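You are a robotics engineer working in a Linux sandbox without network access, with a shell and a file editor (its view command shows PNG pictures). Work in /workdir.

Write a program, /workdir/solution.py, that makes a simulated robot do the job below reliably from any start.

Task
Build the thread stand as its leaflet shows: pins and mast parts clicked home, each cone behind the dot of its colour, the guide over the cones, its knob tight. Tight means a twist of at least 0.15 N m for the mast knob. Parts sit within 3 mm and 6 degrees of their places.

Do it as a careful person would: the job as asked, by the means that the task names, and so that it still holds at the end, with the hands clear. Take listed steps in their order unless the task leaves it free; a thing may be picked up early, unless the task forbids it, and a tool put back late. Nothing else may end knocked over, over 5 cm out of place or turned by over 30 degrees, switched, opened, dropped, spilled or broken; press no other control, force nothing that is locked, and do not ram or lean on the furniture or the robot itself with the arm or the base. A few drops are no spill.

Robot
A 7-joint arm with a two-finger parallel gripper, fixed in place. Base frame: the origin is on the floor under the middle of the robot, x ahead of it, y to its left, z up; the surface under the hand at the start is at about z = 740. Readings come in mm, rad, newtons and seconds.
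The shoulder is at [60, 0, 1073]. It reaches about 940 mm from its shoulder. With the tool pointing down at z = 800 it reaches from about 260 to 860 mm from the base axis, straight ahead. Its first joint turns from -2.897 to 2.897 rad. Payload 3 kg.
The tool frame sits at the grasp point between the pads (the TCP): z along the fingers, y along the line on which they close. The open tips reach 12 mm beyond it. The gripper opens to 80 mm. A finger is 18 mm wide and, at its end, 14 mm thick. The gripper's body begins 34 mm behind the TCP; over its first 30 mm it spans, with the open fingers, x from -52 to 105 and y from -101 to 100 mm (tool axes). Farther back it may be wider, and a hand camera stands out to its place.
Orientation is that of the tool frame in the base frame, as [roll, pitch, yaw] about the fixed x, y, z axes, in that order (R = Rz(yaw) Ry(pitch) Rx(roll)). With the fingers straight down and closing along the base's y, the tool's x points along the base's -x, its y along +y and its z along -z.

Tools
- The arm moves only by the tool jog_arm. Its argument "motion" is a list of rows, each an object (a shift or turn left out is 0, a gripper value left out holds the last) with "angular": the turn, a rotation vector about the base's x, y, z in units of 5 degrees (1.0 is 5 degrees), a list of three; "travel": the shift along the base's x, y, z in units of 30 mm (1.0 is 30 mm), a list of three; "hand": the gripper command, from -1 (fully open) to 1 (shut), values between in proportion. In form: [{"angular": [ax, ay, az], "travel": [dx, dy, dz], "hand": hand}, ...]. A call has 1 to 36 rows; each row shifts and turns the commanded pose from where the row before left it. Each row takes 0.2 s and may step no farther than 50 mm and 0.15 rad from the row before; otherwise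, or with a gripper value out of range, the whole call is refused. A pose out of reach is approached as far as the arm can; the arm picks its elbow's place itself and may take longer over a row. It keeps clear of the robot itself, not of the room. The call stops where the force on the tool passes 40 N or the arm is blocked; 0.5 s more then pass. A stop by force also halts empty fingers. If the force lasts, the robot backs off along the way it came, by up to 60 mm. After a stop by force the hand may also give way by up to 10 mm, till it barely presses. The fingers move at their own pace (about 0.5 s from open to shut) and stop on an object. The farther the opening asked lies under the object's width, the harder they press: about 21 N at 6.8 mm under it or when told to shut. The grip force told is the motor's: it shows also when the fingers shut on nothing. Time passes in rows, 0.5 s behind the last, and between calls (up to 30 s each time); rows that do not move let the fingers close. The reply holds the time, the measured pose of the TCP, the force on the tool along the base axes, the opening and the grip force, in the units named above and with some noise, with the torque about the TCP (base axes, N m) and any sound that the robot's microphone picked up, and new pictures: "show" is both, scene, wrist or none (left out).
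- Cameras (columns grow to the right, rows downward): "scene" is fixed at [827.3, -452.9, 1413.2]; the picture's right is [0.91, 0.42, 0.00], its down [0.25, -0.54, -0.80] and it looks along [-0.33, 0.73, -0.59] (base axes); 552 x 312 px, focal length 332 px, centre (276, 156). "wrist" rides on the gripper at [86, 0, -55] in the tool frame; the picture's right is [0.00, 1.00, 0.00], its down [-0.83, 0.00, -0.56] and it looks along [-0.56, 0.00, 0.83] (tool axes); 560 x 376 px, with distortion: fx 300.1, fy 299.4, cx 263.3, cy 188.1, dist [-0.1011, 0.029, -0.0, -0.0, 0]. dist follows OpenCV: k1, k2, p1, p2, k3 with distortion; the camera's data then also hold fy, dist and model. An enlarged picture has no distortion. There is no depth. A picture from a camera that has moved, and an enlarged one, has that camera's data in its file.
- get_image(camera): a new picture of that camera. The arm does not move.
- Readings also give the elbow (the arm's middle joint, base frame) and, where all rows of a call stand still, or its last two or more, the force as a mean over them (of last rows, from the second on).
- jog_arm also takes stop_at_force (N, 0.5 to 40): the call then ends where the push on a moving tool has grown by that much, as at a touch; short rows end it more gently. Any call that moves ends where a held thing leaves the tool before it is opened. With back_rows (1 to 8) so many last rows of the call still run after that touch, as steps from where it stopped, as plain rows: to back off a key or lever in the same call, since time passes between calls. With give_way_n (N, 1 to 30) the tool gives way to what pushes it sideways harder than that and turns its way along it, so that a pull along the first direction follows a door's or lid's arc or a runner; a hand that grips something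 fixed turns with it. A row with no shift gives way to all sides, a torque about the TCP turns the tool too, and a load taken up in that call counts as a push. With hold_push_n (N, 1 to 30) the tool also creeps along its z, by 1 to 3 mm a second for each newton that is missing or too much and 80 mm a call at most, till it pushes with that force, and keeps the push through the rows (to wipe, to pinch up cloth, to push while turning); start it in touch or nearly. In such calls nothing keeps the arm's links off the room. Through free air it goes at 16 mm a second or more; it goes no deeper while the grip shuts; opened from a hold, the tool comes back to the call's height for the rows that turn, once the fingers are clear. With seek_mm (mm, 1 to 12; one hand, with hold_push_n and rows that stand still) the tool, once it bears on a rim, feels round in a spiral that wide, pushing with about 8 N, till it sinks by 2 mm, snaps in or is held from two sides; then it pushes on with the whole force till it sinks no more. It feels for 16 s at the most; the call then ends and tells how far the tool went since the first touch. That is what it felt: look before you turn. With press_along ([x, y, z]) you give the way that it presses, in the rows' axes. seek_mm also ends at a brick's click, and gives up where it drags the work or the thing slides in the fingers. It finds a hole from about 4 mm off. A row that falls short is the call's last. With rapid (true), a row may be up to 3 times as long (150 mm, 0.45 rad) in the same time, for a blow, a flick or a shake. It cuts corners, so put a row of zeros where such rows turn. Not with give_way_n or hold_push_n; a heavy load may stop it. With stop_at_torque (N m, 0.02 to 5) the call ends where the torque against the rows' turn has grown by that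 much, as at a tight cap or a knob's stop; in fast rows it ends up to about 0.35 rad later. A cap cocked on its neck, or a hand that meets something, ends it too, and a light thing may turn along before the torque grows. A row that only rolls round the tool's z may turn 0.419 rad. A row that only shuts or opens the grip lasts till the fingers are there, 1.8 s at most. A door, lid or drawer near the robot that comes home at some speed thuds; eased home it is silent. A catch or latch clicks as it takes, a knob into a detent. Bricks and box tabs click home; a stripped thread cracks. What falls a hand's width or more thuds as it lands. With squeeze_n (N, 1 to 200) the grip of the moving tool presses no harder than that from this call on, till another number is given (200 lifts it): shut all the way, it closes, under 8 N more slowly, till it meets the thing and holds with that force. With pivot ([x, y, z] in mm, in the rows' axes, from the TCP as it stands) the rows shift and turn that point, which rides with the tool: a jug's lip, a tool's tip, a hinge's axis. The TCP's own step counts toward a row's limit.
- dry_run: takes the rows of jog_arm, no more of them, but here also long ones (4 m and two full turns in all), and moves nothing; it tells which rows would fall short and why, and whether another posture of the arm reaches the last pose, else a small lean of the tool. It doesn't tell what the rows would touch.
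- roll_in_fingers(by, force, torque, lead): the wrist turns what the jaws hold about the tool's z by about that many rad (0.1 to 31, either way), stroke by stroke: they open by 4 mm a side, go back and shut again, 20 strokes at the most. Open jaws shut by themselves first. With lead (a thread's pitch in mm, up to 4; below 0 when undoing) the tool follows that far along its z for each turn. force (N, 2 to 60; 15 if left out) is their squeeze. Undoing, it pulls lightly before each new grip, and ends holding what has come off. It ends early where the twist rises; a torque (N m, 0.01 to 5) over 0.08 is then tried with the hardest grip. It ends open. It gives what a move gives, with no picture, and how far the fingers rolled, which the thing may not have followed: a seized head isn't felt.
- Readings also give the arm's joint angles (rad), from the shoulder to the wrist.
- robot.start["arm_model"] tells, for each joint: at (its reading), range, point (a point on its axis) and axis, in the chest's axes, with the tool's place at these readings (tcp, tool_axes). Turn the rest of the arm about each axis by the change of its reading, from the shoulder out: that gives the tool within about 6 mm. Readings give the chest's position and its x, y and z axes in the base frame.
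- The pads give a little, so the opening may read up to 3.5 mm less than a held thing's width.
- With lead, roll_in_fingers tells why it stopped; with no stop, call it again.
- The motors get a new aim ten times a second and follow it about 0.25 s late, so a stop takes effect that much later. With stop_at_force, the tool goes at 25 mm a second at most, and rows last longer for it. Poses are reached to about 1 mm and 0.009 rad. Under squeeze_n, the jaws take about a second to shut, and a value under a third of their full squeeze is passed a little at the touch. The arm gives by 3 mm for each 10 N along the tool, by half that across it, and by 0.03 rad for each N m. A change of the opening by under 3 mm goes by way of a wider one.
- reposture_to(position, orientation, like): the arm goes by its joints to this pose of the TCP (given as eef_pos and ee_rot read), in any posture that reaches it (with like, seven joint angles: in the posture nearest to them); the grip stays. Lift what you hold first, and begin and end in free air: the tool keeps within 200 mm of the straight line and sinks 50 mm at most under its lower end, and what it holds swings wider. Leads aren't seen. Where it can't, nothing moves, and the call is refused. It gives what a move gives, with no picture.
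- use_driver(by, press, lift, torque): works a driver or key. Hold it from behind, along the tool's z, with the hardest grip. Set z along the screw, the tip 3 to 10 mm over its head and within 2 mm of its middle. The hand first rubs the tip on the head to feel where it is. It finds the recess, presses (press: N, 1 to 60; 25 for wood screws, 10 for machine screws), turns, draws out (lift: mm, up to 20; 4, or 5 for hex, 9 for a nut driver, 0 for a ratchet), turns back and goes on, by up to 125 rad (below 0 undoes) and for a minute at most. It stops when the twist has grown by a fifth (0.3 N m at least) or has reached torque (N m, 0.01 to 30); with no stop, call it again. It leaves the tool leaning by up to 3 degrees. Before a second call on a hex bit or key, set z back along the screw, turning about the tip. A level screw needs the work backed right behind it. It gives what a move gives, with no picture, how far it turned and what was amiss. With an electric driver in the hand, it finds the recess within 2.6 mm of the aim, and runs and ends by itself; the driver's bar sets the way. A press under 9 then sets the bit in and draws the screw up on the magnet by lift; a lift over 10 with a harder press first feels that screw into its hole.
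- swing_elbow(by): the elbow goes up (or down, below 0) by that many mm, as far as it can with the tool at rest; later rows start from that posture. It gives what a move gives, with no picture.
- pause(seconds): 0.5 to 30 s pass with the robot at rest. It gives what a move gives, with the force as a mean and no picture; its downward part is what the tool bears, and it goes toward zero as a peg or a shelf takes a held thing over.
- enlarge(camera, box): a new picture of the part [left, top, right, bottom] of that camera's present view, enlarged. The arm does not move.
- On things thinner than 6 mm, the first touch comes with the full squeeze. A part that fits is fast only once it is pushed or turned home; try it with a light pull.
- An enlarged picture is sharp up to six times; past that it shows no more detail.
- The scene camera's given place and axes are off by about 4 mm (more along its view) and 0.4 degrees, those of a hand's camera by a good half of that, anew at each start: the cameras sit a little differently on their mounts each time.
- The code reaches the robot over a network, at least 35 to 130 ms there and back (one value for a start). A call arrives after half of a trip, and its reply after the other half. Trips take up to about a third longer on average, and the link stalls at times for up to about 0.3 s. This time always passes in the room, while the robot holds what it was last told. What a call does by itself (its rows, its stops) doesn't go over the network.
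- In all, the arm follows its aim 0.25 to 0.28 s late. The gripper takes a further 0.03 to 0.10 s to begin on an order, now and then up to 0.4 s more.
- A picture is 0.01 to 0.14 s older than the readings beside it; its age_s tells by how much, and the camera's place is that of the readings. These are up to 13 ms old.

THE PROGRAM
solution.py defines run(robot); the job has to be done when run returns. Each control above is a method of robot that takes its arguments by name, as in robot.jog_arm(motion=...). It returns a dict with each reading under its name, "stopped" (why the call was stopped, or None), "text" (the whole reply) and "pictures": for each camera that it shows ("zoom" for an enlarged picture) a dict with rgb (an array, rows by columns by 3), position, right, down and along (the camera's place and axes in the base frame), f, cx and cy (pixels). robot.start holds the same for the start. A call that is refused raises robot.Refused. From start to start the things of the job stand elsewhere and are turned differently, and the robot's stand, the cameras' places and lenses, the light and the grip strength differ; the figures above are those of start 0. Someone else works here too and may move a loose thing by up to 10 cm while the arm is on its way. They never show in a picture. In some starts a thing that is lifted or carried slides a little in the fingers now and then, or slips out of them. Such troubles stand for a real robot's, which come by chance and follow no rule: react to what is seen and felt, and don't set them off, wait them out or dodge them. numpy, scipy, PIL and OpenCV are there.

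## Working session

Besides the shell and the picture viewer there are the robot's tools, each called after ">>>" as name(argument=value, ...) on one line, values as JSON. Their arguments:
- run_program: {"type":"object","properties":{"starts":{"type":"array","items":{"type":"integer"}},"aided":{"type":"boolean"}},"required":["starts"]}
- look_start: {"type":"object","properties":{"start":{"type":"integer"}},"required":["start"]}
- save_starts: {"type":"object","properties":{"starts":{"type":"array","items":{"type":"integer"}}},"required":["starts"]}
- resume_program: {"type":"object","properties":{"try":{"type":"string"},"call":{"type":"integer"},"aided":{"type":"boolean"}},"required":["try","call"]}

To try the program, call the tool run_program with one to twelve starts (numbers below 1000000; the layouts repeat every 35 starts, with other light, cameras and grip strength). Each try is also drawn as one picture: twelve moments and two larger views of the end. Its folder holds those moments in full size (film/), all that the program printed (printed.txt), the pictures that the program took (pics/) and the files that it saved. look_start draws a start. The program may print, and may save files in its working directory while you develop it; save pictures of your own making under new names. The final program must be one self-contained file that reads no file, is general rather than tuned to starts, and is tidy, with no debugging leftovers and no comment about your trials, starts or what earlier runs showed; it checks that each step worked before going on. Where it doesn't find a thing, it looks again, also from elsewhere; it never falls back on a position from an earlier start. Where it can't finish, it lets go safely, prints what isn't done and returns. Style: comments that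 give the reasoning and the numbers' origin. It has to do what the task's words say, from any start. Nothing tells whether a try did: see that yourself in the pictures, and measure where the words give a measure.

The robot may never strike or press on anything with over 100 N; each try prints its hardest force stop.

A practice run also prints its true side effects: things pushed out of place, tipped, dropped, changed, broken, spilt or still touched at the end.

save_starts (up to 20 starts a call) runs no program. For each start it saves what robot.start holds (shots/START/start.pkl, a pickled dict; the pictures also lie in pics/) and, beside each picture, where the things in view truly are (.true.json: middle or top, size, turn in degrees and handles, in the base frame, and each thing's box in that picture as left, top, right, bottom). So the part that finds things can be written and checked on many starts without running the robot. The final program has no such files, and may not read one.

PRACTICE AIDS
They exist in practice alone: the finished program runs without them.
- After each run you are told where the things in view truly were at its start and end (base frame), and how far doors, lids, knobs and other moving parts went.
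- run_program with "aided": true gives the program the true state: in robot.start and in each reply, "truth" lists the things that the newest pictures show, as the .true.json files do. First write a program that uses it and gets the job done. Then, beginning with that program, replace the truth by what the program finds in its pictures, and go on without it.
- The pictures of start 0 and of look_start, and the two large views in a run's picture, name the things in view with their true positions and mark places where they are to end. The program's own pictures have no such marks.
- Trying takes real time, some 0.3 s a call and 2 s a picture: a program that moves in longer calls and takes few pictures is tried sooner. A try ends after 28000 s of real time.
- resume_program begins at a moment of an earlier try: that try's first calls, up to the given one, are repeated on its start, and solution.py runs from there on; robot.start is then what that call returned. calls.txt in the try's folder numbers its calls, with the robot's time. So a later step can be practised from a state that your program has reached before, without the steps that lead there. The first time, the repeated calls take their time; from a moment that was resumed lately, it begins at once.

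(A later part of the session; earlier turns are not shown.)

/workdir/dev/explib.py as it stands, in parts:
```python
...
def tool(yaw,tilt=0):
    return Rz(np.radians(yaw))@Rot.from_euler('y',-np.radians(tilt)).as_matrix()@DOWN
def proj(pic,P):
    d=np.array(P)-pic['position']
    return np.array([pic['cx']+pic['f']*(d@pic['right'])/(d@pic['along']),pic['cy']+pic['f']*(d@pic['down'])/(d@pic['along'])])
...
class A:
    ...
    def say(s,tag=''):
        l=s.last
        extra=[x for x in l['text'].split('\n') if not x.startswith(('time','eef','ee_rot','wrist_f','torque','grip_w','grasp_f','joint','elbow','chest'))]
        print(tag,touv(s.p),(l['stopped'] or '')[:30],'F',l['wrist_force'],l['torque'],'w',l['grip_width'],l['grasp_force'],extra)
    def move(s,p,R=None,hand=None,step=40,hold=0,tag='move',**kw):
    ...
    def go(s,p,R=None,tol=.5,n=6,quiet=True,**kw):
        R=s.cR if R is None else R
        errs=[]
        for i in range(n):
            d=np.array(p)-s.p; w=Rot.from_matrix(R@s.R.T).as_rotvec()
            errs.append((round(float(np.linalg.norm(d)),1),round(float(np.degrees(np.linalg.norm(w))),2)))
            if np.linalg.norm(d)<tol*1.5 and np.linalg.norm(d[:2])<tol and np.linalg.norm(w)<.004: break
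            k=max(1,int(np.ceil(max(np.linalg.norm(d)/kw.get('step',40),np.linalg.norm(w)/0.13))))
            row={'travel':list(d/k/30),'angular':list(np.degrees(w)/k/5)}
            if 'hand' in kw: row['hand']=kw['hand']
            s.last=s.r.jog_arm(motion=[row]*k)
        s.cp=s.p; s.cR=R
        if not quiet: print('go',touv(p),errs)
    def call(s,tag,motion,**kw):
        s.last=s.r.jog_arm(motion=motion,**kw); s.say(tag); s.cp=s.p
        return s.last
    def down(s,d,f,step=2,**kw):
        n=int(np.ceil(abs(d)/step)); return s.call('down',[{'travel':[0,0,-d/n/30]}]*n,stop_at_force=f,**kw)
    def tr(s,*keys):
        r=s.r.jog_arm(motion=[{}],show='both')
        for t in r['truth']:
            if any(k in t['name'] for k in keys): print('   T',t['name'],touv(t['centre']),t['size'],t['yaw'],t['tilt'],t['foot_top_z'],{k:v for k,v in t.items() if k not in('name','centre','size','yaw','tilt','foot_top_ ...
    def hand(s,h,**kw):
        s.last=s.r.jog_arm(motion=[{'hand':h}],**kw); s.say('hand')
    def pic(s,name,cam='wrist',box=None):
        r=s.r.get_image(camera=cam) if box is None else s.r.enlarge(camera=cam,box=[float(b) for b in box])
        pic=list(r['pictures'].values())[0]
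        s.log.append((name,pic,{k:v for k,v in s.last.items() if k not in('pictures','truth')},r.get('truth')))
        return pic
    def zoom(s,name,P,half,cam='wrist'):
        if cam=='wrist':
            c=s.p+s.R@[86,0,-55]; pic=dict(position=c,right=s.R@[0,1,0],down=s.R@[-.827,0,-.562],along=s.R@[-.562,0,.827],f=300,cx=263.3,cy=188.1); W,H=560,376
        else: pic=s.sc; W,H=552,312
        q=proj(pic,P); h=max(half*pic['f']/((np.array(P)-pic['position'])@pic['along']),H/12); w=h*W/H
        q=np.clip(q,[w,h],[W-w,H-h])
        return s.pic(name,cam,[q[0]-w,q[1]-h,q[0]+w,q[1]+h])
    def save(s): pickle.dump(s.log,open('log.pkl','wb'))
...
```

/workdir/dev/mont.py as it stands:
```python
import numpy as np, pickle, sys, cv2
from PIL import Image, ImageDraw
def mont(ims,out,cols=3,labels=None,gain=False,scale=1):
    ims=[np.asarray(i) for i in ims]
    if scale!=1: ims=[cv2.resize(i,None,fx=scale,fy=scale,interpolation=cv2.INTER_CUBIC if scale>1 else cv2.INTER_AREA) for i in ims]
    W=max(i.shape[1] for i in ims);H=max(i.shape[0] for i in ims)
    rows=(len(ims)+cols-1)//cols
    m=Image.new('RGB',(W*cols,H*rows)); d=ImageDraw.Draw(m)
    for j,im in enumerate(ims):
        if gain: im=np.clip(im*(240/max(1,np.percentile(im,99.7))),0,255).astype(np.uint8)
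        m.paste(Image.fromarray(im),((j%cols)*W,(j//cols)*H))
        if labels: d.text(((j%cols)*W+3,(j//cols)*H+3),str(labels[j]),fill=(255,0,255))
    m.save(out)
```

```bash
cd /workdir; d=$(ls -d runs/*|tail -1); head -40 $d/printed.txt | cut -c1-330; python3 - $d <<'EOF'
import sys; sys.path.insert(0,'dev')
from mont import *
L=pickle.load(open(sys.argv[1]+'/log.pkl','rb'))
idx=[i for i in range(len(L)) if L[i][0] in('overz','fing','inz') or i>12]
mont([L[i][1]['rgb'] for i in idx],'pics/a.png',4,labels=[L[i][0] for i in idx],gain=True,scale=.7)
EOF
```

```text
go [ 377.    640.01 1000.  ] [(387.7, 45.03), (2.0, 0.22)]
go [377.   640.01 860.  ] [(40.3, 0.18), (1.7, 0.11), (1.3, 0.12), (1.3, 0.12), (1.6, 0.12), (0.9, 0.7)]
hand [376.11 640.29 859.1 ]  F [-0.6, 0.1, -0.2] [-0.05, -0.05, -0.04] w 8.7 25.6 ['mean force: [0.18, -0.32, 0.0]']
go [276.5  564.71 886.  ] [(113.8, 0.44), (2.5, 0.14), (0.7, 0.23), (0.5, 0.23), (0.3, 0.63), (0.8, 0.46)]
down [276.41 563.5  874.6 ] stopped in row 8: the force on F [0.6, 0.3, -4.2] [0.07, -0.02, 0.0] w 8.7 26.0 ["stopped in row 8: the force on the tool changed by as much as was asked; the commanded pose now lies on the row's line, as far along as the tool got"]
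down [276.9  563.57 870.8 ]  F [-0.6, 0.0, 5.0] [0.03, 0.08, 0.01] w 8.7 26.2 []
down [276.83 564.2  865.1 ]  F [-0.9, 0.2, 11.2] [-0.04, 0.14, 0.0] w 8.7 25.6 ['heard: snap']
down [277.19 566.82 864.9 ]  F [-1.6, 0.5, 24.5] [0.07, 0.06, 0.0] w 8.7 26.2 []
hand [277.96 566.89 864.3 ]  F [0.3, 0.1, 0.2] [-0.03, 0.02, -0.01] w 29.6 0.2 ['mean force: [-0.04, -0.04, 0.49]']
   T spool pin [276.48 564.98 816.  ] [9.0, 9.0, 123.0] -45.0 1 [755.0, 878.0] {}
   T spool pin [426.39 639.93 810.  ] [9.0, 9.0, 123.0] -45.0 0 [749.0, 872.0] {}
   T spool pin [477.3  639.93 810.  ] [9.0, 9.0, 123.0] -45.0 0 [749.0, 872.0] {}
go [ 427.    640.01 1000.  ] [(168.8, 0.31), (3.3, 0.36), (1.1, 0.41), (1.0, 0.31), (1.2, 0.28), (1.1, 0.66)]
go [427.   642.51 860.  ] [(40.5, 0.32), (2.0, 0.3), (0.9, 0.36), (1.1, 0.4), (1.2, 0.36), (0.6, 0.43)]
hand [426.39 642.48 860.1 ]  F [0.6, -1.0, 0.4] [-0.02, -0.06, -0.03] w 8.5 26.3 ['mean force: [0.04, -0.15, 0.04]']
go [210.4  564.71 886.  ] [(114.7, 0.31), (3.6, 0.51), (1.7, 0.32), (0.9, 0.46), (1.3, 0.4), (1.0, 0.5)]
down [210.29 564.7  884.2 ] stopped in row 3: the force on F [-0.7, -0.4, 0.9] [0.05, 0.02, -0.02] w 8.5 26.1 ["stopped in row 3: the force on the tool changed by as much as was asked; the commanded pose now lies on the row's line, as far along as the tool got"]
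seek [209.45 565.41 882.4 ]  F [-1.1, -1.3, 7.7] [-0.18, 0.05, 0.0] w 8.5 26.1 ['mean force: [-0.01, 0.15, 7.27]', 'the tool went since the first touch: [-0.5, 1.3, -1.6]']
down [209.52 566.89 882.1 ]  F [1.5, 0.0, 20.2] [-0.09, 0.04, -0.01] w 8.5 26.0 []
down [209.94 569.72 874.9 ]  F [1.2, 0.4, 23.4] [-0.07, 0.01, 0.01] w 8.5 25.9 []
down [209.3  569.08 866.6 ]  F [2.3, 0.7, 22.0] [-0.09, -0.02, -0.02] w 8.5 26.3 []
hand [209.16 569.08 866.7 ]  F [0.6, 0.2, -0.8] [0.03, -0.01, -0.02] w 29.7 0.1 ['mean force: [0.04, 0.09, 0.22]']
   T spool pin [276.48 564.98 817.  ] [9.0, 9.0, 123.0] -45.0 0 [755.0, 878.0] {}
   T spool pin [209.3  627.91 777.  ] [9.0, 9.0, 123.0] -45.0 90 [772.0, 783.0] {}
   T spool pin [477.3  639.93 810.  ] [9.0, 9.0, 123.0] -45.0 0 [749.0, 872.0] {}
go [ 477.    640.01 1000.  ] [(279.4, 0.19), (2.7, 0.47), (1.2, 0.47), (0.8, 0.17)]
go [477.   640.01 860.  ] [(40.3, 0.28), (1.0, 0.25), (0.8, 0.34), (0.7, 0.41), (1.0, 0.51), (0.4, 0.33)]
hand [476.73 640.78 859.6 ]  F [0.4, -0.4, 0.0] [-0.03, -0.04, 0.03] w 8.7 26.2 ['mean force: [0.14, -0.21, 0.16]']
go [144.3  564.71 886.  ] [(114.0, 0.09), (3.1, 0.16), (0.8, 0.15), (0.8, 0.15), (0.6, 0.35), (0.7, 0.21)]
down [144.96 564.42 875.3 ] stopped in row 8: the force on F [0.5, 0.3, -2.9] [0.04, -0.03, 0.02] w 8.7 25.9 ["stopped in row 8: the force on the tool changed by as much as was asked; the commanded pose now lies on the row's line, as far along as the tool got"]
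down [144.89 564.34 870.7 ]  F [-0.2, 0.2, 6.3] [0.0, 0.07, -0.01] w 8.7 26.2 []
down [145.31 565.62 865.4 ]  F [-2.2, -0.2, 14.3] [-0.05, 0.19, 0.03] w 8.7 26.4 ['heard: snap']
down [145.24 567.81 862.4 ]  F [-1.0, -0.2, 22.2] [0.03, 0.11, 0.02] w 8.7 26.0 []
hand [144.75 567.17 862.5 ]  F [-0.3, 0.0, 0.5] [0.0, 0.02, 0.04] w 29.6 0.0 ['mean force: [0.02, -0.11, 0.2]']
   T spool pin [276.48 564.98 817.  ] [9.0, 9.0, 123.0] -45.0 0 [755.0, 878.0] {}
   T spool pin [209.3  627.91 777.  ] [9.0, 9.0, 123.0] -45.0 90 [772.0, 783.0] {}
   T spool pin [144.25 565.69 817.  ] [9.0, 9.0, 123.0] -45.0 1 [755.0, 878.0] {}
go [ 527.    640.01 1000.  ] [(244.5, 91.7), (2.7, 0.22)]
go [527.   640.01 860.  ] [(39.3, 0.36), (1.1, 0.6), (1.0, 0.27), (1.2, 0.32), (0.2, 0.37), (0.2, 0.48)]
hand [526.66 640.36 859.7 ]  F [-0.2, 0.8, 1.0] [0.0, 0.01, 0.01] w 8.7 26.1 ['mean force: [-0.09, 0.26, -0.07]']
```

View /workdir/pics/a.png

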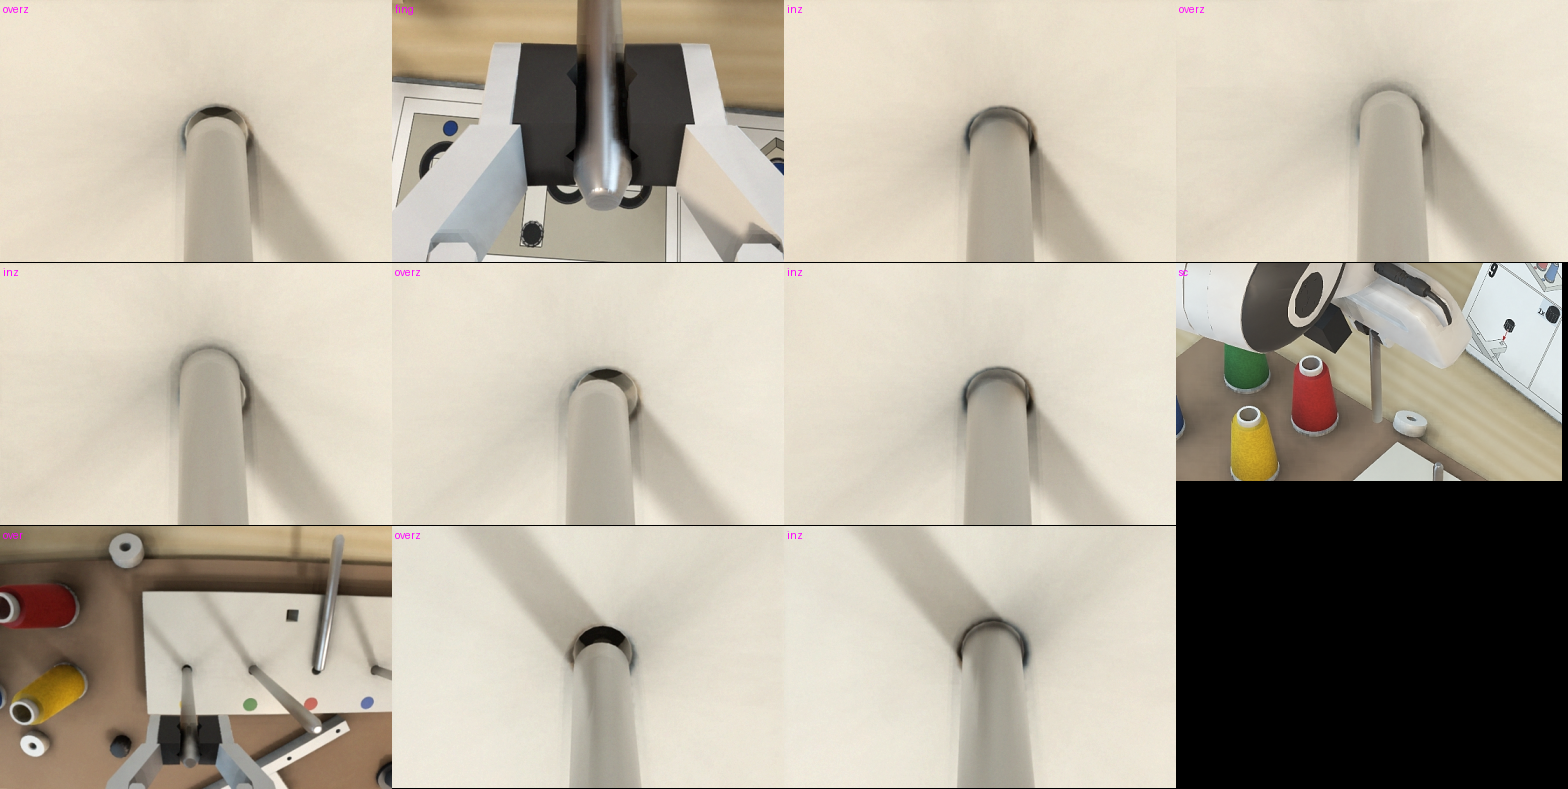

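```bash
mkdir -p /workdir/src; cd /workdir; cat > src/a_geom.py <<'EOF'
import cv2
import numpy as np
from scipy.optimize import least_squares
from scipy.spatial.transform import Rotation

# Lengths are in mm, forces in N. A pose is a 4 x 4 matrix; a part's own frame
# has its origin in the middle of its foot and z up its axis.

X, Y, Z = np.eye(3)


def unit(v):
    return v / np.linalg.norm(v, axis=-1, keepdims=True)


def turn(axis, degrees):
    return Rotation.from_rotvec(unit(axis) * np.radians(degrees)).as_matrix()


def pose(place=(0, 0, 0), axes=np.eye(3)):
    T = np.eye(4)
    T[:3, :3], T[:3, 3] = axes, place
    return T


def carry(T, points):
    return np.asarray(points, float) @ T[:3, :3].T + T[:3, 3]


def shifted(T, by):
    return pose(T[:3, 3] + by, T[:3, :3])


def swing(a, b):
    """The smallest rotation that takes direction a to direction b."""
    normal = np.cross(a, b)
    size = np.linalg.norm(normal)
    if size < 1e-9:
        return np.eye(3) if a @ b > 0 else turn(np.cross(a, X + 0.3 * Y + 0.1 * Z), 180)
    return Rotation.from_rotvec(normal / size * np.arctan2(size, a @ b)).as_matrix()


def angle(a, b):
    return np.degrees(np.arccos(np.clip(unit(a) @ unit(b), -1, 1)))


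def bearing(v):
    return np.degrees(np.arctan2(v[1], v[0]))


def wrap(degrees, period=360):
    return (degrees + period / 2) % period - period / 2


def lattice(*ranges):
    return np.stack(np.meshgrid(*ranges, indexing="ij"), -1).reshape(-1, len(ranges))


def box_distance(points, low, high):
    """Signed distance from a box, below 0 inside."""
    q = np.maximum(np.asarray(low) - points, points - np.asarray(high))
    return np.linalg.norm(np.maximum(q, 0), axis=-1) + np.minimum(q.max(-1), 0)


class Shape:
    """A part as a solid of revolution and boxes, with the edges a camera sees on it.

    profile: (z, radius) pairs up the axis; boxes: (low, high) corners;
    rings: (x, y, z, radius) of round edges; squares: (x, y, z, side) of square ones.
    """

    def __init__(self, profile=(), boxes=(), rings=(), squares=(), step=2.0):
        self.profile = np.array(profile, float).reshape(-1, 2)
        self.boxes = np.array(boxes, float).reshape(-1, 2, 3)
        self.step = step
        lines = [np.zeros((0, 6))]
        for x, y, z, radius in rings:
            a = np.linspace(0, 2 * np.pi, max(16, int(6.3 * radius / step)), endpoint=False)
            c, s = np.cos(a), np.sin(a)
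            lines.append(np.c_[x + radius * c, y + radius * s, z + 0 * a, -s, c, 0 * a])
        for x, y, z, side in squares:
            for k in range(4):
                R = turn(Z, 90 * k)
                lines.append(self._line([x, y, z] + R @ [side / 2, -side / 2, 0], R @ Y * side))
        for low, high in self.boxes:
            for k, way in enumerate(np.diag(high - low)):
                for corner in lattice(*[(low[i],) if i == k else (low[i], high[i]) for i in range(3)]):
                    lines.append(self._line(corner, way))
        self.creases = np.vstack(lines)
        corners = [b for b in self.boxes.reshape(-1, 3)]
        corners += [[s * r, s * r, z] for z, r in self.profile for s in (-1, 1)]
        self.low, self.high = np.min(corners, 0), np.max(corners, 0)
        self.middle = (self.low + self.high) / 2
        self.size = np.linalg.norm(self.high - self.low)
        self.height = self.high[2]

    def _line(self, start, way):
        count = max(2, int(np.linalg.norm(way) / self.step))
        along = (np.arange(count)[:, None] + 0.5) / count
        return np.c_[start + along * way, np.tile(unit(way), (count, 1))]

    def distance(self, points):
        """About the signed distance of points, given in the part's frame, from its skin."""
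        best = np.full(points.shape[:-1], np.inf)
        if len(self.profile):
            z, radius = self.profile.T
            q = np.stack([np.hypot(points[..., 0], points[..., 1]) - np.interp(points[..., 2], z, radius),
                          np.maximum(z[0] - points[..., 2], points[..., 2] - z[-1])], -1)
            best = np.linalg.norm(np.maximum(q, 0), axis=-1) + np.minimum(q.max(-1), 0)
        for low, high in self.boxes:
            best = np.minimum(best, box_distance(points, low, high))
        return best

    def edges(self, eye):
        """Points and directions of the creases and outlines that show from the eye."""
        lines = [self.creases]
        for (z0, r0), (z1, r1) in zip(self.profile, self.profile[1:]):
            # A ray grazes a cone where the skin's normal is square to it.
            slope = (r1 - r0) / (z1 - z0)
            cosine = (r0 + slope * (eye[2] - z0)) / max(np.hypot(eye[0], eye[1]), 1e-6)
            if abs(cosine) < 1 and z1 - z0 > 2:
                for side in (-1, 1):
                    out = turn(Z, bearing(eye) + side * np.degrees(np.arccos(cosine))) @ X
                    lines.append(self._line(out * r0 + Z * z0, out * (r1 - r0) + Z * (z1 - z0)))
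        lines = np.vstack(lines)
        depths = np.geomspace(1, self.size, 28)[:, None, None]
        seen = (self.distance(lines[:, :3] + depths * unit(eye - lines[:, :3])) > -0.25).all(0)
        return lines[seen, :3], lines[seen, 3:]

    def skin(self, step=6.0):
        """Points spread over the part's surface."""
        points = [self.creases[::max(1, int(step / self.step)), :3]]
        if len(self.profile):
            for z in np.linspace(0, self.height, int(self.height / step) + 2):
                radius = np.interp(z, *self.profile.T)
                a = np.linspace(0, 2 * np.pi, max(4, int(6.3 * radius / step)), endpoint=False)
                points.append(np.c_[radius * np.cos(a), radius * np.sin(a), z + 0 * a])
        return np.vstack(points)


def post(side, z0, z1):
    return (-side / 2, -side / 2, z0), (side / 2, side / 2, z1)


def finger_boxes(opening):
    """Both fingers in the tool frame: an 18 mm wide tip 14 mm thick, then a thicker root."""
    boxes = []
    for side in (-1, 1):
        for half, inner, outer, z0, z1 in ((9, 0, 14, -9, 12), (10, 4, 21, -21, -9), (11, 6, 28, -36, -21)):
            ys = sorted([side * (opening / 2 + inner), side * (opening / 2 + outer)])
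            boxes.append(((-half, ys[0], z0), (half, ys[1], z1)))
    return boxes


EOF
cat > src/c_view.py <<'EOF'
class View:
    """A picture with its camera. mount: the camera's shift, turn and change of focal length."""

    def __init__(self, picture, mount=np.zeros(7), tool=None, opening=80.0):
        self.picture, self.tool, self.opening = picture, tool, opening
        self.rgb = np.asarray(picture["rgb"])
        self.size = np.array(self.rgb.shape[1::-1])
        # The given centre counts from a pixel's corner, OpenCV from its middle.
        self.centre = np.array([picture["cx"], picture["cy"]]) - 0.5
        self.k1, self.k2 = picture.get("dist", (0, 0))[:2]
        u, _, v = np.linalg.svd(np.array([picture["right"], picture["down"], picture["along"]], float).T)
        self.given_axes = u @ v
        self.remount(mount)
        # Logarithms make edges the same in light and shade; the offset keeps grain down.
        self.log = np.log(self.rgb + np.float32(4 + 0.2 * self.rgb.mean()))
        self.clear = np.ones(self.rgb.shape[:2], np.uint8)
        if tool is not None:
            for low, high in finger_boxes(opening):
                corners = carry(tool, lattice(*zip(np.subtract(low, 0.8), np.add(high, 0.8))))
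                cv2.fillConvexPoly(self.clear, cv2.convexHull(self.project(corners).astype(np.int32)), 0)
        self._fields = {}

    def remount(self, mount):
        self.eye = np.array(self.picture["position"]) + self.given_axes @ mount[:3]
        self.axes = self.given_axes @ Rotation.from_rotvec(mount[3:6]).as_matrix()
        self.focal = np.array([self.picture["f"], self.picture.get("fy", self.picture["f"])]) * (1 + mount[6])

    def project(self, points):
        q = (np.asarray(points, float) - self.eye) @ self.axes
        xy = q[..., :2] / np.maximum(q[..., 2:], 1)
        rr = np.minimum((xy * xy).sum(-1, keepdims=True), 2)
        return xy * (1 + self.k1 * rr + self.k2 * rr * rr) * self.focal + self.centre

    def ray(self, pixels):
        xy = bent = (np.asarray(pixels, float) - self.centre) / self.focal
        for _ in range(8):
            rr = (xy * xy).sum(-1, keepdims=True)
            xy = bent / (1 + self.k1 * rr + self.k2 * rr * rr)
        return np.concatenate([xy, np.ones_like(xy[..., :1])], -1) @ self.axes.T

    def on_level(self, pixels, z):
        way = self.ray(pixels)
        return self.eye + way * (z - self.eye[2]) / np.minimum(way[..., 2:], -1e-3)

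    def scale(self, point):
        """Pixels for each mm at this point."""
        return self.focal[0] / max((point - self.eye) @ self.axes[:, 2], 1)

    @staticmethod
    def sample(image, pixels):
        flat = np.asarray(pixels, np.float32).reshape(-1, 2)
        count = len(flat)
        # remap takes maps of under 32767 a side only.
        grid = np.concatenate([flat, np.zeros((-count % 1024 + 1024 * (count == 0), 2), np.float32)])
        values = cv2.remap(image, grid.reshape(-1, 1024, 2), None, cv2.INTER_LINEAR)
        return values.reshape((-1,) + image.shape[2:])[:count].reshape(np.shape(pixels)[:-1] + image.shape[2:])

    def shows(self, pixels):
        return self.sample(self.clear, pixels) > 0

    def contrast(self, blur):
        """Brightness and two hue channels; hue counts double, since shadows leave it alone."""
        if ("contrast", blur) not in self._fields:
            r, g, b = cv2.split(cv2.GaussianBlur(self.log, (0, 0), blur))
            self._fields["contrast", blur] = cv2.merge([(r + g + b) / 3, 1.4 * (r - b), 0.8 * (2 * g - r - b)])
        return self._fields["contrast", blur]

    def edge_field(self, blur):
        """Edge strength (0 to 1) times the edge's doubled direction, smeared by blur pixels."""
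        blur = max(0.7, round(blur * 2) / 2)
        if ("edges", blur) not in self._fields:
            fine = max(0.7, blur / 2)
            gx, gy = (cv2.Sobel(self.contrast(fine), cv2.CV_32F, *d, scale=fine * 2.5 / 8) for d in ((1, 0), (0, 1)))
            field = np.dstack([(gx * gx - gy * gy).sum(2), 2 * (gx * gy).sum(2)])
            field /= np.linalg.norm(field, axis=2, keepdims=True) + 0.1 ** 2
            self._fields["edges", blur] = cv2.GaussianBlur(field * self.clear[..., None], (0, 0), blur * 0.8)
        return self._fields["edges", blur]

    def outline(self, shape, T):
        """The shape's visible edge points, their pixels and the edges' normals in the picture."""
        points, ways = shape.edges(carry(np.linalg.inv(T), self.eye))
        pixels = self.project(carry(T, points))
        along = self.project(carry(T, points + 0.2 * ways)) - pixels
        keep = np.linalg.norm(along, axis=1) > 0.03 * self.scale(carry(T, shape.middle))
        return points[keep], pixels[keep], unit(along[keep])[:, ::-1] * (1, -1)

    def match(self, shape, T, reach):
        """For each edge point, the nearest strong edge in the picture within reach mm across it."""
        points, pixels, normals = self.outline(shape, T)
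        keep = self.shows(pixels)
        points, pixels, normals = points[keep], pixels[keep], normals[keep]
        scale = self.scale(carry(T, shape.middle))
        blur = 0.7 if scale < 4 else 1.2
        span = max(reach * scale, 2.0)
        offsets = np.arange(-np.ceil(span * 2) - 2, np.ceil(span * 2) + 3) / 2
        line = pixels[:, None] + offsets[:, None] * normals[:, None]
        beside = normals[:, None, ::-1] * (1, -1) * max(1.0, 0.4 * scale)
        values = sum(self.sample(self.contrast(blur), line + k * beside) for k in (-1, 0, 1)) / 3
        rise = np.linalg.norm(values[:, 2:] - values[:, :-2], axis=2) * 2.5 * blur * self.shows(line[:, 1:-1])
        left, mid, right = rise[:, :-2], rise[:, 1:-1], rise[:, 2:]
        worth = np.where((mid >= left) & (mid > right), np.sqrt(mid) * np.exp(-(offsets[2:-2] / span) ** 2), 0)
        at = np.arange(len(points)), worth.argmax(1)
        between = (left - right)[at] / np.minimum(2 * (left - 2 * mid + right)[at], -1e-6)
        found = pixels + (offsets[2:-2][at[1]] + np.clip(between, -0.5, 0.5) / 2)[:, None] * normals
        strength = np.where(worth[at] > 0, mid[at] ** 2 / (mid[at] ** 2 + 0.05 ** 2), 0)
        return points, found, normals, strength


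def nudged(T, change, about):
    """The pose shifted by change[:3] and turned by change[3:] about the part's point `about`."""
    R = Rotation.from_rotvec(change[3:]).as_matrix()
    pivot = carry(T, about)
    return pose(pivot + change[:3] + R @ (T[:3, 3] - pivot), R @ T[:3, :3])


def refine(shape, T, views, slack, reach=(3, 2, 1.2, 0.7, 0.5), expected=None, about=None):
    """Fit a pose to the edges in the views; give it and the share of its edges that were found.

    slack: how far the pose may plausibly be from the expected one, in mm along and degrees about
    the base axes. It decides only what the pictures leave open, such as the range of a thin pin.
    """
    about = shape.middle if about is None else about
    expected = T if expected is None else expected
    slack = np.r_[slack[:3], np.radians(slack[3:])]
    quality = 0.0
    for span in reach:
        matches = [(view, *view.match(shape, T, span)) for view in views]
        matches = [m for m in matches if len(m[1]) > 5]
        if not matches:
            return T, 0.0
        scales = np.concatenate([np.full(len(m[1]), m[0].scale(carry(T, shape.middle))) for m in matches])
        strength = np.concatenate([m[4] for m in matches])

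        def misfit(U):
            return np.concatenate([((view.project(carry(U, points)) - found) * normals).sum(1)
                                   for view, points, found, normals, _ in matches]) / scales

        tolerance = np.maximum(0.4 * span, 0.5 / scales)
        for _ in range(3):
            error = misfit(T)
            slope = np.stack([(misfit(nudged(T, 1e-3 * e, about)) - error) / 1e-3 for e in np.eye(6)], 1)
            # All the edges together count as one measurement good to 0.03 mm.
            weight = strength / (1 + (error / tolerance) ** 2) ** 2 / len(error) / 0.03 ** 2
            off = np.r_[carry(T, about) - carry(expected, about),
                        Rotation.from_matrix(T[:3, :3] @ expected[:3, :3].T).as_rotvec()]
            normal = slope.T @ (weight[:, None] * slope) + np.diag(slack ** -2.0)
            T = nudged(T, -np.linalg.solve(normal, slope.T @ (weight * error) + off / slack ** 2), about)
        quality = np.mean(strength / (1 + (misfit(T) / np.maximum(0.35, 0.6 / scales)) ** 4))
    return T, quality


def search(shape, poses, shifts, views, blur=1.5, keep=4):
    """The best few of all poses times all shifts, by how well their edges lie on the pictures'."""
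    ranked = []
    for T in poses:
        total, count = np.zeros(len(shifts)), 0
        middle = carry(T, shape.middle)
        for view in views:
            _, pixels, normals = view.outline(shape, T)
            pixels, normals = pixels[::len(pixels) // 90 + 1], normals[::len(pixels) // 90 + 1]
            origin, moved = view.project(middle), view.project(middle + shifts)
            depth = (middle + shifts - view.eye) @ view.axes[:, 2]
            grown = ((middle - view.eye) @ view.axes[:, 2] / np.maximum(depth, 1))[:, None, None]
            field = view.sample(view.edge_field(blur * view.scale(middle)), moved[:, None] + (pixels - origin) * grown)
            doubled = np.c_[normals[:, 0] ** 2 - normals[:, 1] ** 2, 2 * normals[:, 0] * normals[:, 1]]
            total += np.einsum("spk,pk->s", field, doubled)
            count += len(pixels)
        best = total.argmax()
        ranked.append((total[best] / max(count, 1), shifted(T, shifts[best])))
    return [T for _, T in sorted(ranked, key=lambda item: -item[0])[:keep]]


EOF
cat > dev/dv.py <<'EOF'
import sys,pickle,glob,json,time; sys.path.insert(0,'/workdir/dev')
from mont import mont
for f in sorted(glob.glob('/workdir/src/[a-y]*.py')): exec(compile(open(f).read(),f,'exec'))
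np.set_printoptions(precision=2,suppress=True,linewidth=170)
def uv(u,v,z): return np.array([(u+v)*.70711,(v-u)*.70711,z])
def touv(p): return np.round([(p[0]-p[1])*.70711,(p[0]+p[1])*.70711,p[2]],2)
def toolpose(r): return pose(r['eef_pos'],Rotation.from_euler('xyz',r['ee_rot']).as_matrix())
def draw(view,items,up=1,crop=None):
    im=np.clip(view.rgb*(235/max(1,np.percentile(view.rgb,99.7))),0,255).astype(np.uint8)
    im=cv2.resize(im,None,fx=up,fy=up,interpolation=cv2.INTER_CUBIC)
    for sh,T in items:
        _,px,_=view.outline(sh,T)
        for q,s in zip(px,view.shows(px)):
            if np.abs(q).max()<5000: cv2.circle(im,tuple(np.round(((q+.5)*up-.5)*16).astype(int)),14,(255,0,0) if s else (0,160,255),-1,cv2.LINE_AA,4)
    return im
EOF
cat > dev/dims.py <<'EOF'
exec(open('/workdir/dev/dv.py').read())
L4=pickle.load(open('runs/004_start1/log.pkl','rb'));L=pickle.load(open('runs/005_start1/log.pkl','rb'))
def plate(d=7.5,h=5,s=11.4,u=137,v0=-50,v1=72):
    us=(-99,-33,33,99)
    return Shape(boxes=[((-u,v0,-23),(u,v1,0))],rings=[(x,0,0,h) for x in us]+[(x,-38,.3,d) for x in us],squares=[(0,54,0,s)],step=3)
T=pose(uv(177.3,564.7,772),turn(Z,-45))
mount=np.array([-2.45,-.67,-2.14,-.0036,0,-.001,0])
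views=[View(L4[i][1],mount,toolpose(L4[i][2])) for i in (11,12,13,14,15,16,17,18,27,37)]
par=np.array([7.5,5,11.4,137,-50,72.])
def fitdims(make,par,T,views,spans,free,cal=False,mount=None):
    par=np.array(par,float)
    for span in spans:
        sh=make(*par); ms=[(v,*v.match(sh,T,span)) for v in views]; ms=[m for m in ms if len(m[1])>5]
        # point motion per parameter, from the nearest point of the changed model
        D=[]
        for v,P,*_ in ms:
            eye=carry(np.linalg.inv(T),v.eye); d=[]
            for k in range(len(par)):
                Q=make(*(par+np.eye(len(par))[k]*.01)).edges(eye)[0]
                dd=Q[np.linalg.norm(P[:,None]-Q,axis=2).argmin(1)]-P; dd[np.linalg.norm(dd,axis=1)>.03]=0; d.append(dd/.01)
            D.append(np.array(d))
        def res(x):
            U=nudged(T,x[:6]*free,np.zeros(3)); r=[]
            for (v,P,f,n,s),d in zip(ms,D):
                if cal: v.remount(mount+x[6+len(par):]*cal)
                r.append(((v.project(carry(U,P+np.tensordot(x[6:6+len(par)],d,1)))-f)*n).sum(1)*np.sqrt(s)/v.scale(T[:3,3]))
            return np.concatenate(r+[x*.02])
        s=least_squares(res,np.zeros(6+len(par)+(7 if cal else 0)),loss='cauchy',f_scale=span*.25,x_scale='jac'); res(s.x)
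        T=nudged(T,s.x[:6]*free,np.zeros(3)); par=par+s.x[6:6+len(par)]
        if cal: mount=mount+s.x[6+len(par):]*cal
    print(make.__name__,touv(T[:3,3]),round(bearing(T[:3,0]),2),par,np.median(np.abs(s.fun)).round(3), '' if not cal else mount*[1,1,1,57,57,57,100])
    return par,T,mount
if __name__=='__main__':
  for cal in ([1,1,1,1,1,1,0],[1]*7):
    p,T1,m1=fitdims(plate,par,T,views,(4,3,2,1,.6,.5),np.array([1,1,1,0,0,1]),cal,mount)
    if cal[-1]==0: M=m1
  print(list(M))
  def vs(name): return [View(l[1],M,toolpose(l[2])) for l in L if l[0]==name+'z']
  def cap(r,h,b): return Shape([(0,r),(h,r)],rings=[(0,0,0,r),(0,0,h,r),(0,0,h,b)])
  def holder(r,t,r1,z2,r2,r3,h,b): return Shape([(0,r),(t,r),(t+.01,r1),(z2,r2),(h,r3)],rings=[(0,0,0,r),(0,0,t,r),(0,0,t,r1),(0,0,z2,r2),(0,0,h,r3),(0,0,h,b)])
  def cone(r,t,r1,z2,r2,z3,r3,h,b): return Shape([(0,r),(t,r),(t+.01,r1),(z2,r2),(z3,r3),(h,r3)],rings=[(0,0,0,r),(0,0,t,r1),(0,0,z2,r2),(0,0,z3,r3),(0,0,h,r3),(0,0,h,b)])
  def knob(r,h): return Shape([(0,r),(h,r)],rings=[(0,0,0,r),(0,0,h,r)])
  def mast(s,h,b,z): return Shape(boxes=[post(s,z,h)],squares=[(0,0,h,b)])
  def ext(s,h,s2,h2,r,h3): return Shape([(h2,r),(h3,r)],boxes=[post(s,20,h),post(s2,h,h2)],rings=[(0,0,h3,r-.8)],step=1.5)
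  def pin(r,z,r2,h): return Shape([(23,r),(z,r),(h,r2)],rings=[(0,0,z,r),(0,0,h,r2)])
  ims=[]
  xy=np.array([1,1,0,0,0,0])
  for make,name,p0,at,free in ((cap,'cap',[15.5,12,5.3],uv(-113,460,749),xy),(holder,'hold',[24,3,15.5,28,12.5,8,34,4.8],uv(369,403,749),xy),(cone,'cone',[23,4,21.5,64,16,70,11,75,8.5],uv(-58,542,749),xy),(knob,'knob',[12.5,18],uv(-3,465,749),xy),(mast,'mast',[17,134,11.4,20],uv(417,575,752),xy+np.eye(6)[5]),(ext,'ext',[11,90,9,103,3,113],uv(487,575,749),xy+np.eye(6)[5]),(pin,'pin',[4.5,116,2.6,123],uv(377,640,749),xy)):
    V=vs(name) if name!='knob' else [View(l[1],M,toolpose(l[2])) for l in L if l[0]=='knob']
    T0=search(make(*p0),[pose(at,turn(Z,-45))],lattice(np.arange(-8,9.),np.arange(-8,9.),[0]),V,1)[0]
    p,T1,_=fitdims(make,p0,T0,V,(2,1.5,1,.6,.5,.4),free)
    im=draw(V[1],[(make(*p),T1)]); c=int(np.clip(V[1].project(T1[:3,3]+Z*make(*p).height)[0],140,420)); ims.append(im[:,c-140:c+140])
  def guide(u,w,h,a,v1,vh,s,b): return Shape(boxes=[((-u,-w,0),(u,w,h)),((-a,w,0),(a,v1,h))],rings=[(x,0,h,b) for x in (-99,-33,33,99)],squares=[(0,vh,h,s)],step=3)
  V=[View(L4[i][1],M,toolpose(L4[i][2])) for i in range(19,27)]
  g=[112,8,14,10,65,54,10,3]
  T0=search(guide(*g),[pose(np.array([423,151,749.])-turn(Z,169)@Y*28.5,turn(Z,169+d)) for d in(-1,0,1)],lattice(np.arange(-8,9.),np.arange(-8,9.),[0]),V,1)[0]
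  p,T1,_=fitdims(guide,g,T0,V,(2,1.5,1,.6,.5,.4),xy+np.eye(6)[5]); ims.append(draw(V[3],[(guide(*p),T1)])[:,120:400])
  mont(ims,'pics/a.png',4)
EOF
time python3 dev/dims.py
```

```text
plate [177.34 564.96 771.77] -44.91 [  7.02   4.71  10.88 139.85 -50.04  73.81] 0.133 [-2.78 -0.3  -1.41 -0.02  0.02 -0.11  0.  ]
plate [177.34 564.97 771.71] -44.91 [  7.02   4.72  10.87 139.9  -50.06  73.83] 0.131 [-2.79 -0.28 -2.26 -0.02  0.02 -0.11  0.32]
[np.float64(-2.7817146773840604), np.float64(-0.2992239771027071), np.float64(-1.4144110034684332), np.float64(-0.00039424688499840367), np.float64(0.0002694163567103593), np.float64(-0.0019243685618529497), np.float64(0.0)]
cap [-112.3   459.03  749.  ] -45.0 [15.73 11.59  4.5 ] 0.089 
holder [369.49 403.14 749.  ] -45.0 [24.86  3.3  16.39 30.06 13.17  8.05 33.33  4.88] 0.063 
cone [-57.56 542.03 749.  ] -45.0 [23.07  6.16 22.26 64.56 16.2  68.3  11.02 74.29  8.34] 0.126 
knob [ -0.4  460.88 749.  ] -45.0 [11.24 17.28] 0.191 
mast [417.46 575.22 752.  ] -44.29 [ 16.57 132.62  10.83 -23.15] 0.108 
ext [487.69 575.43 749.  ] -46.43 [  9.94  93.38   9.67 104.86   2.27 113.46] 0.094 
pin [377.35 640.26 749.  ] -45.0 [  4.46 117.59   2.3  122.39] 0.067 
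guide [176.79 429.26 749.  ] 169.46 [112.06   8.22  13.27  10.97  64.96  54.1    7.86   2.45] 0.157 
real	0m11.458s
user	0m14.981s
sys	0m0.391s
```

View /workdir/pics/a.png

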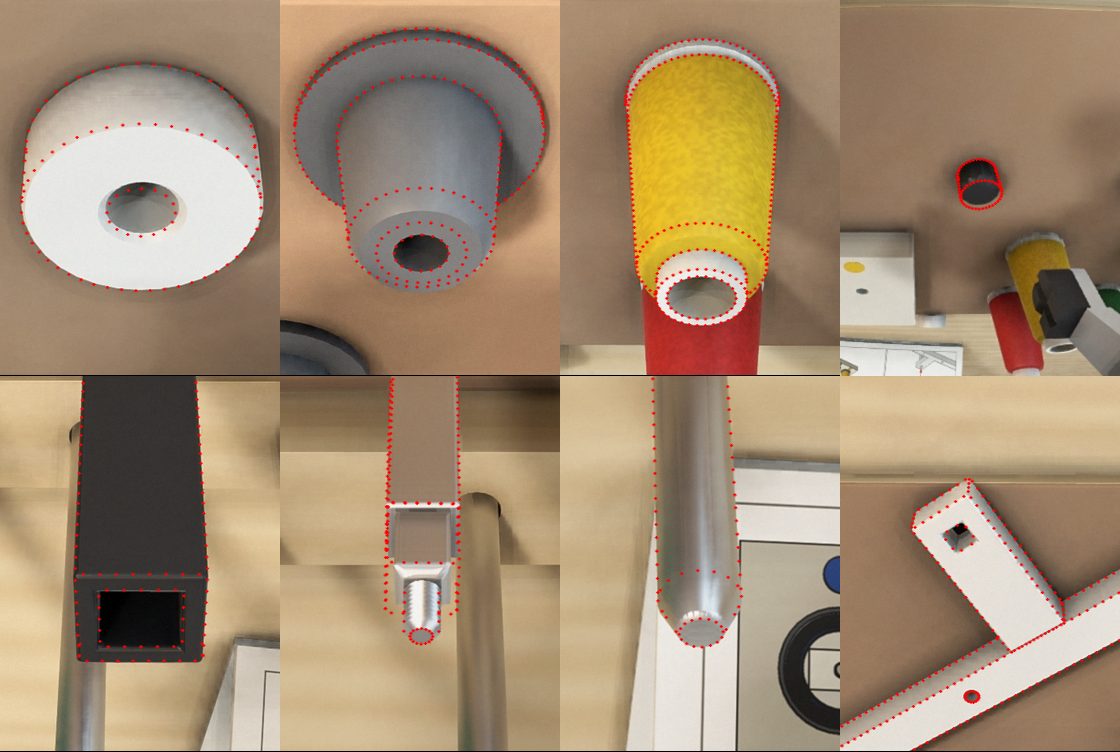

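```bash
cd /workdir; python3 - <<'EOF'
s=open('dev/explib.py').read()
s=s.replace("extra=[x for x in l['text'].split('\\n') if not x.startswith((","extra=[x[:90] for x in l['text'].split('\\n') if not x.startswith(('stopped',")
s=s.replace("np.linalg.norm(w)<.004","np.linalg.norm(w)<.007")
open('dev/explib.py','w').write(s)
EOF
cat dev/explib.py > solution.py; cat >> solution.py <<'EOF'
def run(robot):
    a=A(robot); a.sc=robot.start['pictures']['scene']
    R=tool(45); DN=[0,0,-1]
    def op(w): return 1-w/40
    def pick(p,w,R=R,hi=960,name=''):
        a.go([a.p[0],a.p[1],max(hi,a.p[2])],tol=4); a.go([p[0],p[1],hi],R,hand=op(w),tol=4); a.go(p+[0,0,25],tol=2); a.go(p); off=a.p-p
        a.hand(1); a.go(a.p+[0,0,30],tol=4,step=15); a.go([p[0],p[1],hi],tol=4); a.pic(name); return off*[1,1,0]
    def put(p,R=R,hi=960): a.go([p[0],p[1],hi],R,tol=4); a.go(p+[0,0,10],tol=2); a.go(p); print('at',touv(a.p))
    def leave(w,*k): a.hand(op(w)); a.go(a.p+[0,0,50],tol=4); a.tr(*k)
    H=(276.34,564.96); S=(177.34,618.96)
    o=pick(uv(377.35,640.2,860),30,name='pin'); put(uv(*H,886)+o)
    a.call('push',[{}]*10,hold_push_n=4,press_along=DN); a.call('push',[{}]*10,hold_push_n=14,press_along=DN); leave(30,'xx')
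    o=pick(uv(369.5,403.1,771),50,name='holder'); put(uv(*H,903)+o)
    a.down(22,4); a.down(12,4); a.down(12,4); a.down(8,4); a.pic('holder on'); leave(50,'holder')
    o=pick(uv(-57.56,542.0,810),60,hi=980,name='cone'); put(uv(*H,900)+o,hi=980); a.down(52,4,step=5); a.pic('cone on'); leave(60,'yellow')
    o=pick(uv(-112.3,459,762.5),50,name='cap'); put(uv(*H,894)+o); a.down(35,4); a.pic('cap on'); leave(50,'cap')
    o=pick(uv(417.46,575.2,872),40,hi=1030,name='mast'); put(uv(*S,895)+o,hi=1030); a.zoom('mastz',uv(*S,775),20)
    a.call('push',[{}]*10,hold_push_n=4,press_along=DN); a.call('push',[{}]*15,hold_push_n=16,press_along=DN);  leave(40,'mast')
    a.save()
    o=pick(uv(487.6,575.3,835),40,hi=1030,name='ext'); put(uv(*S,978)+o,hi=1030); a.zoom('extz',uv(*S,890),20)
    a.call('push',[{}]*10,hold_push_n=4,press_along=DN); a.call('push',[{}]*15,hold_push_n=16,press_along=DN);  leave(40,'mast')
    a.zoom('sc',uv(*S,880),130,'scene')
    a.save()
EOF
```

```text
(no output)
```

>>> run_program(starts=[1], aided=true)

```text
start 1: the program ran to its end; ended at 191 s after 160 calls; force stops 0; side effects: none; picture: runs/008_start1/film.png
truly, at the start (base frame, mm): cone holder middle [633.0, 60.0, 766.0], turned -55.0 degrees; yellow thread cone middle [342.0, 424.0, 786.0], turned -45.0 degrees; spool cap middle [493.0, 466.0, 752.0], turned 96.0 degrees; cone holder middle [767.0, -60.0, 764.0], turned -65.0 degrees; green thread cone middle [339.0, 548.0, 786.0], turned -45.0 degrees; spool cap middle [245.0, 405.0, 755.0], turned 10.0 degrees; cone holder middle [546.0, 24.0, 766.0], turned -160.0 degrees; red thread cone middle [402.0, 484.0, 786.0], turned -45.0 degrees; spool cap middle [448.0, 683.0, 746.0], turned -115.0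 degrees; cone holder middle [625.0, -89.0, 766.0], turned -81.0 degrees; blue thread cone middle [254.0, 487.0, 786.0], turned -54.0 degrees; spool cap middle [152.0, 474.0, 753.0], turned 70.0 degrees; thread guide middle [423.0, 151.0, 756.0], turned 169.0 degrees; spool pin middle [719.0, 186.0, 810.0], turned -45.0 degrees; spool pin middle [754.0, 151.0, 810.0], turned -45.0 degrees; spool pin middle [790.0, 115.0, 810.0], turned -45.0 degrees
truly, at the end (base frame, mm): cone holder middle [633.0, 60.0, 766.0], turned -55.0 degrees; yellow thread cone middle [595.0, 204.0, 814.0], turned -46.0 degrees; spool cap middle [493.0, 467.0, 752.0], turned 96.0 degrees; cone holder middle [767.0, -60.0, 764.0], turned -65.0 degrees; green thread cone middle [339.0, 548.0, 786.0], turned -45.0 degrees; spool cap middle [595.0, 205.0, 858.0], turned 9.0 degrees; cone holder middle [595.0, 205.0, 790.0], turned -161.0 degrees; red thread cone middle [402.0, 484.0, 786.0], turned -45.0 degrees; spool cap middle [448.0, 683.0, 746.0], turned -115.0 degrees; cone holder middle [625.0, -89.0, 766.0], turned -81.0 degrees; blue thread cone middle [254.0, 487.0, 786.0], turned -54.0 degrees; spool cap middle [152.0, 474.0, 753.0], turned 70.0 degrees; thread guide middle [423.0, 151.0, 756.0], turned 169.0 degrees; spool pin middle [595.0, 205.0, 817.0], turned -45.0 degrees; spool pin middle [755.0, 151.0, 810.0], turned -45.0 degrees; spool pin middle [790.0, 115.0, 810.0], turned -45.0 degrees
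  F [0.3, 0.3, -0.5] [-0.03, 0.02, -0.02] w 49.8 0.0 ['mean force: [0.1, 0.27, -0.1]']
   T cone holder [405.17 490.03 766.  ] [50.0, 48.0, 34.0] -55.0 0 [749.0, 783.0] {}
   T cone holder [584.78 499.93 764.  ] [50.0, 48.0, 34.0] -65.0 20 [737.0, 791.0] {}
   T cone holder [275.77 565.69 790.  ] [50.0, 48.0, 34.0] -161.0 0 [773.0, 807.0] {}
   T cone holder [504.88 379.01 766.  ] [50.0, 48.0, 34.0] -81.0 0 [749.0, 783.0] {}
hand [-57.06 542.57 809.8 ]  F [0.2, -0.2, -0.6] [-0.02, 0.06, 0.01] w 34.8 26.2 ['mean force: [0.1, 0.05, 0.17]']
at [276.62 565.26 899.5 ]
down [277.4  564.49 848.  ]  F [-0.5, -0.5, 0.0] [0.03, -0.02, 0.03] w 34.8 26.2 []
hand [277.61 564.42 848.2 ]  F [-0.2, 0.8, -0.7] [0.01, -0.02, -0.02] w 60.0 0.0 ['mean force: [-0.12, -0.11, -0.38]']
   T yellow thread cone [276.48 564.98 814.  ] [46.0, 46.0, 75.0] -46.0 0 [777.0, 852.0] {}
hand [-112.5   458.99  762.5 ]  F [0.8, 0.2, 0.3] [-0.02, 0.02, 0.03] w 30.0 26.4 ['mean force: [0.27, -0.01, 0.32]']
at [276.41 565.33 893.6 ]
down [275.99 566.61 865.5 ] stopped in row 16: the force o F [1.7, 1.1, -0.4] [-0.01, 0.0, 0.04] w 30.0 26.2 []
hand [276.06 566.54 865.4 ]  F [-0.3, 1.3, -0.8] [0.04, 0.01, -0.01] w 49.7 0.1 ['mean force: [-0.08, 0.02, -0.04]']
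   T spool cap [ 19.09 678.12 752.  ] [32.0, 30.0, 12.0] 96.0 27 [737.0, 768.0] {}
   T spool cap [275.77 565.69 858.  ] [32.0, 30.0, 12.0] 9.0 0 [852.0, 864.0] {}
   T spool cap [-227.69  442.65  753.  ] [32.0, 30.0, 12.0] 70.0 31 [737.0, 769.0] {}
hand [416.77 575.87 871.3 ]  F [0.1, 0.0, -0.2] [0.01, 0.02, -0.01] w 16.8 26.1 ['mean force: [0.05, 0.03, -0.11]']
at [176.99 618.51 894.6 ]
push [176.92 618.16 892.4 ]  F [-0.7, -0.4, 2.3] [-0.06, 0.06, -0.03] w 16.8 26.1 ['mean force: [-0.44, -0.43, 3.1]']
push [177.06 619.57 873.5 ]  F [-1.9, 1.5, 14.9] [-0.09, 0.16, -0.03] w 16.8 26.2 ['mean force: [-0.37, 1.33, 10.8]', 'heard: snap']
hand [177.06 619.57 873.4 ]  F [0.5, 0.0, -0.8] [-0.01, 0.02, 0.0] w 39.8 0.0 ['mean force: [0.12, 0.28, -0.03]']
hand [486.77 575.16 836.2 ]  F [0.3, 0.0, 0.1] [0.01, 0.0, 0.0] w 9.4 25.4 ['mean force: [-0.12, 0.12, -0.01]']
at [177.7  619.07 978.6 ]
push [177.48 619.43 961.5 ]  F [0.5, 0.0, -0.3] [0.03, -0.04, 0.03] w 9.4 26.2 ['mean force: [0.03, -0.09, -0.07]']
push [177.2  619.71 955.3 ]  F [-2.9, -0.6, 15.7] [-0.03, 0.04, 0.01] w 9.4 25.9 ['mean force: [-3.85, -2.05, 13.72]', 'heard: snap']
hand [177.2  619.57 955.3 ]  F [0.1, 0.3, 0.6] [-0.01, -0.02, -0.02] w 39.5 0.0 ['mean force: [-0.35, -0.28, 0.43]']
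```

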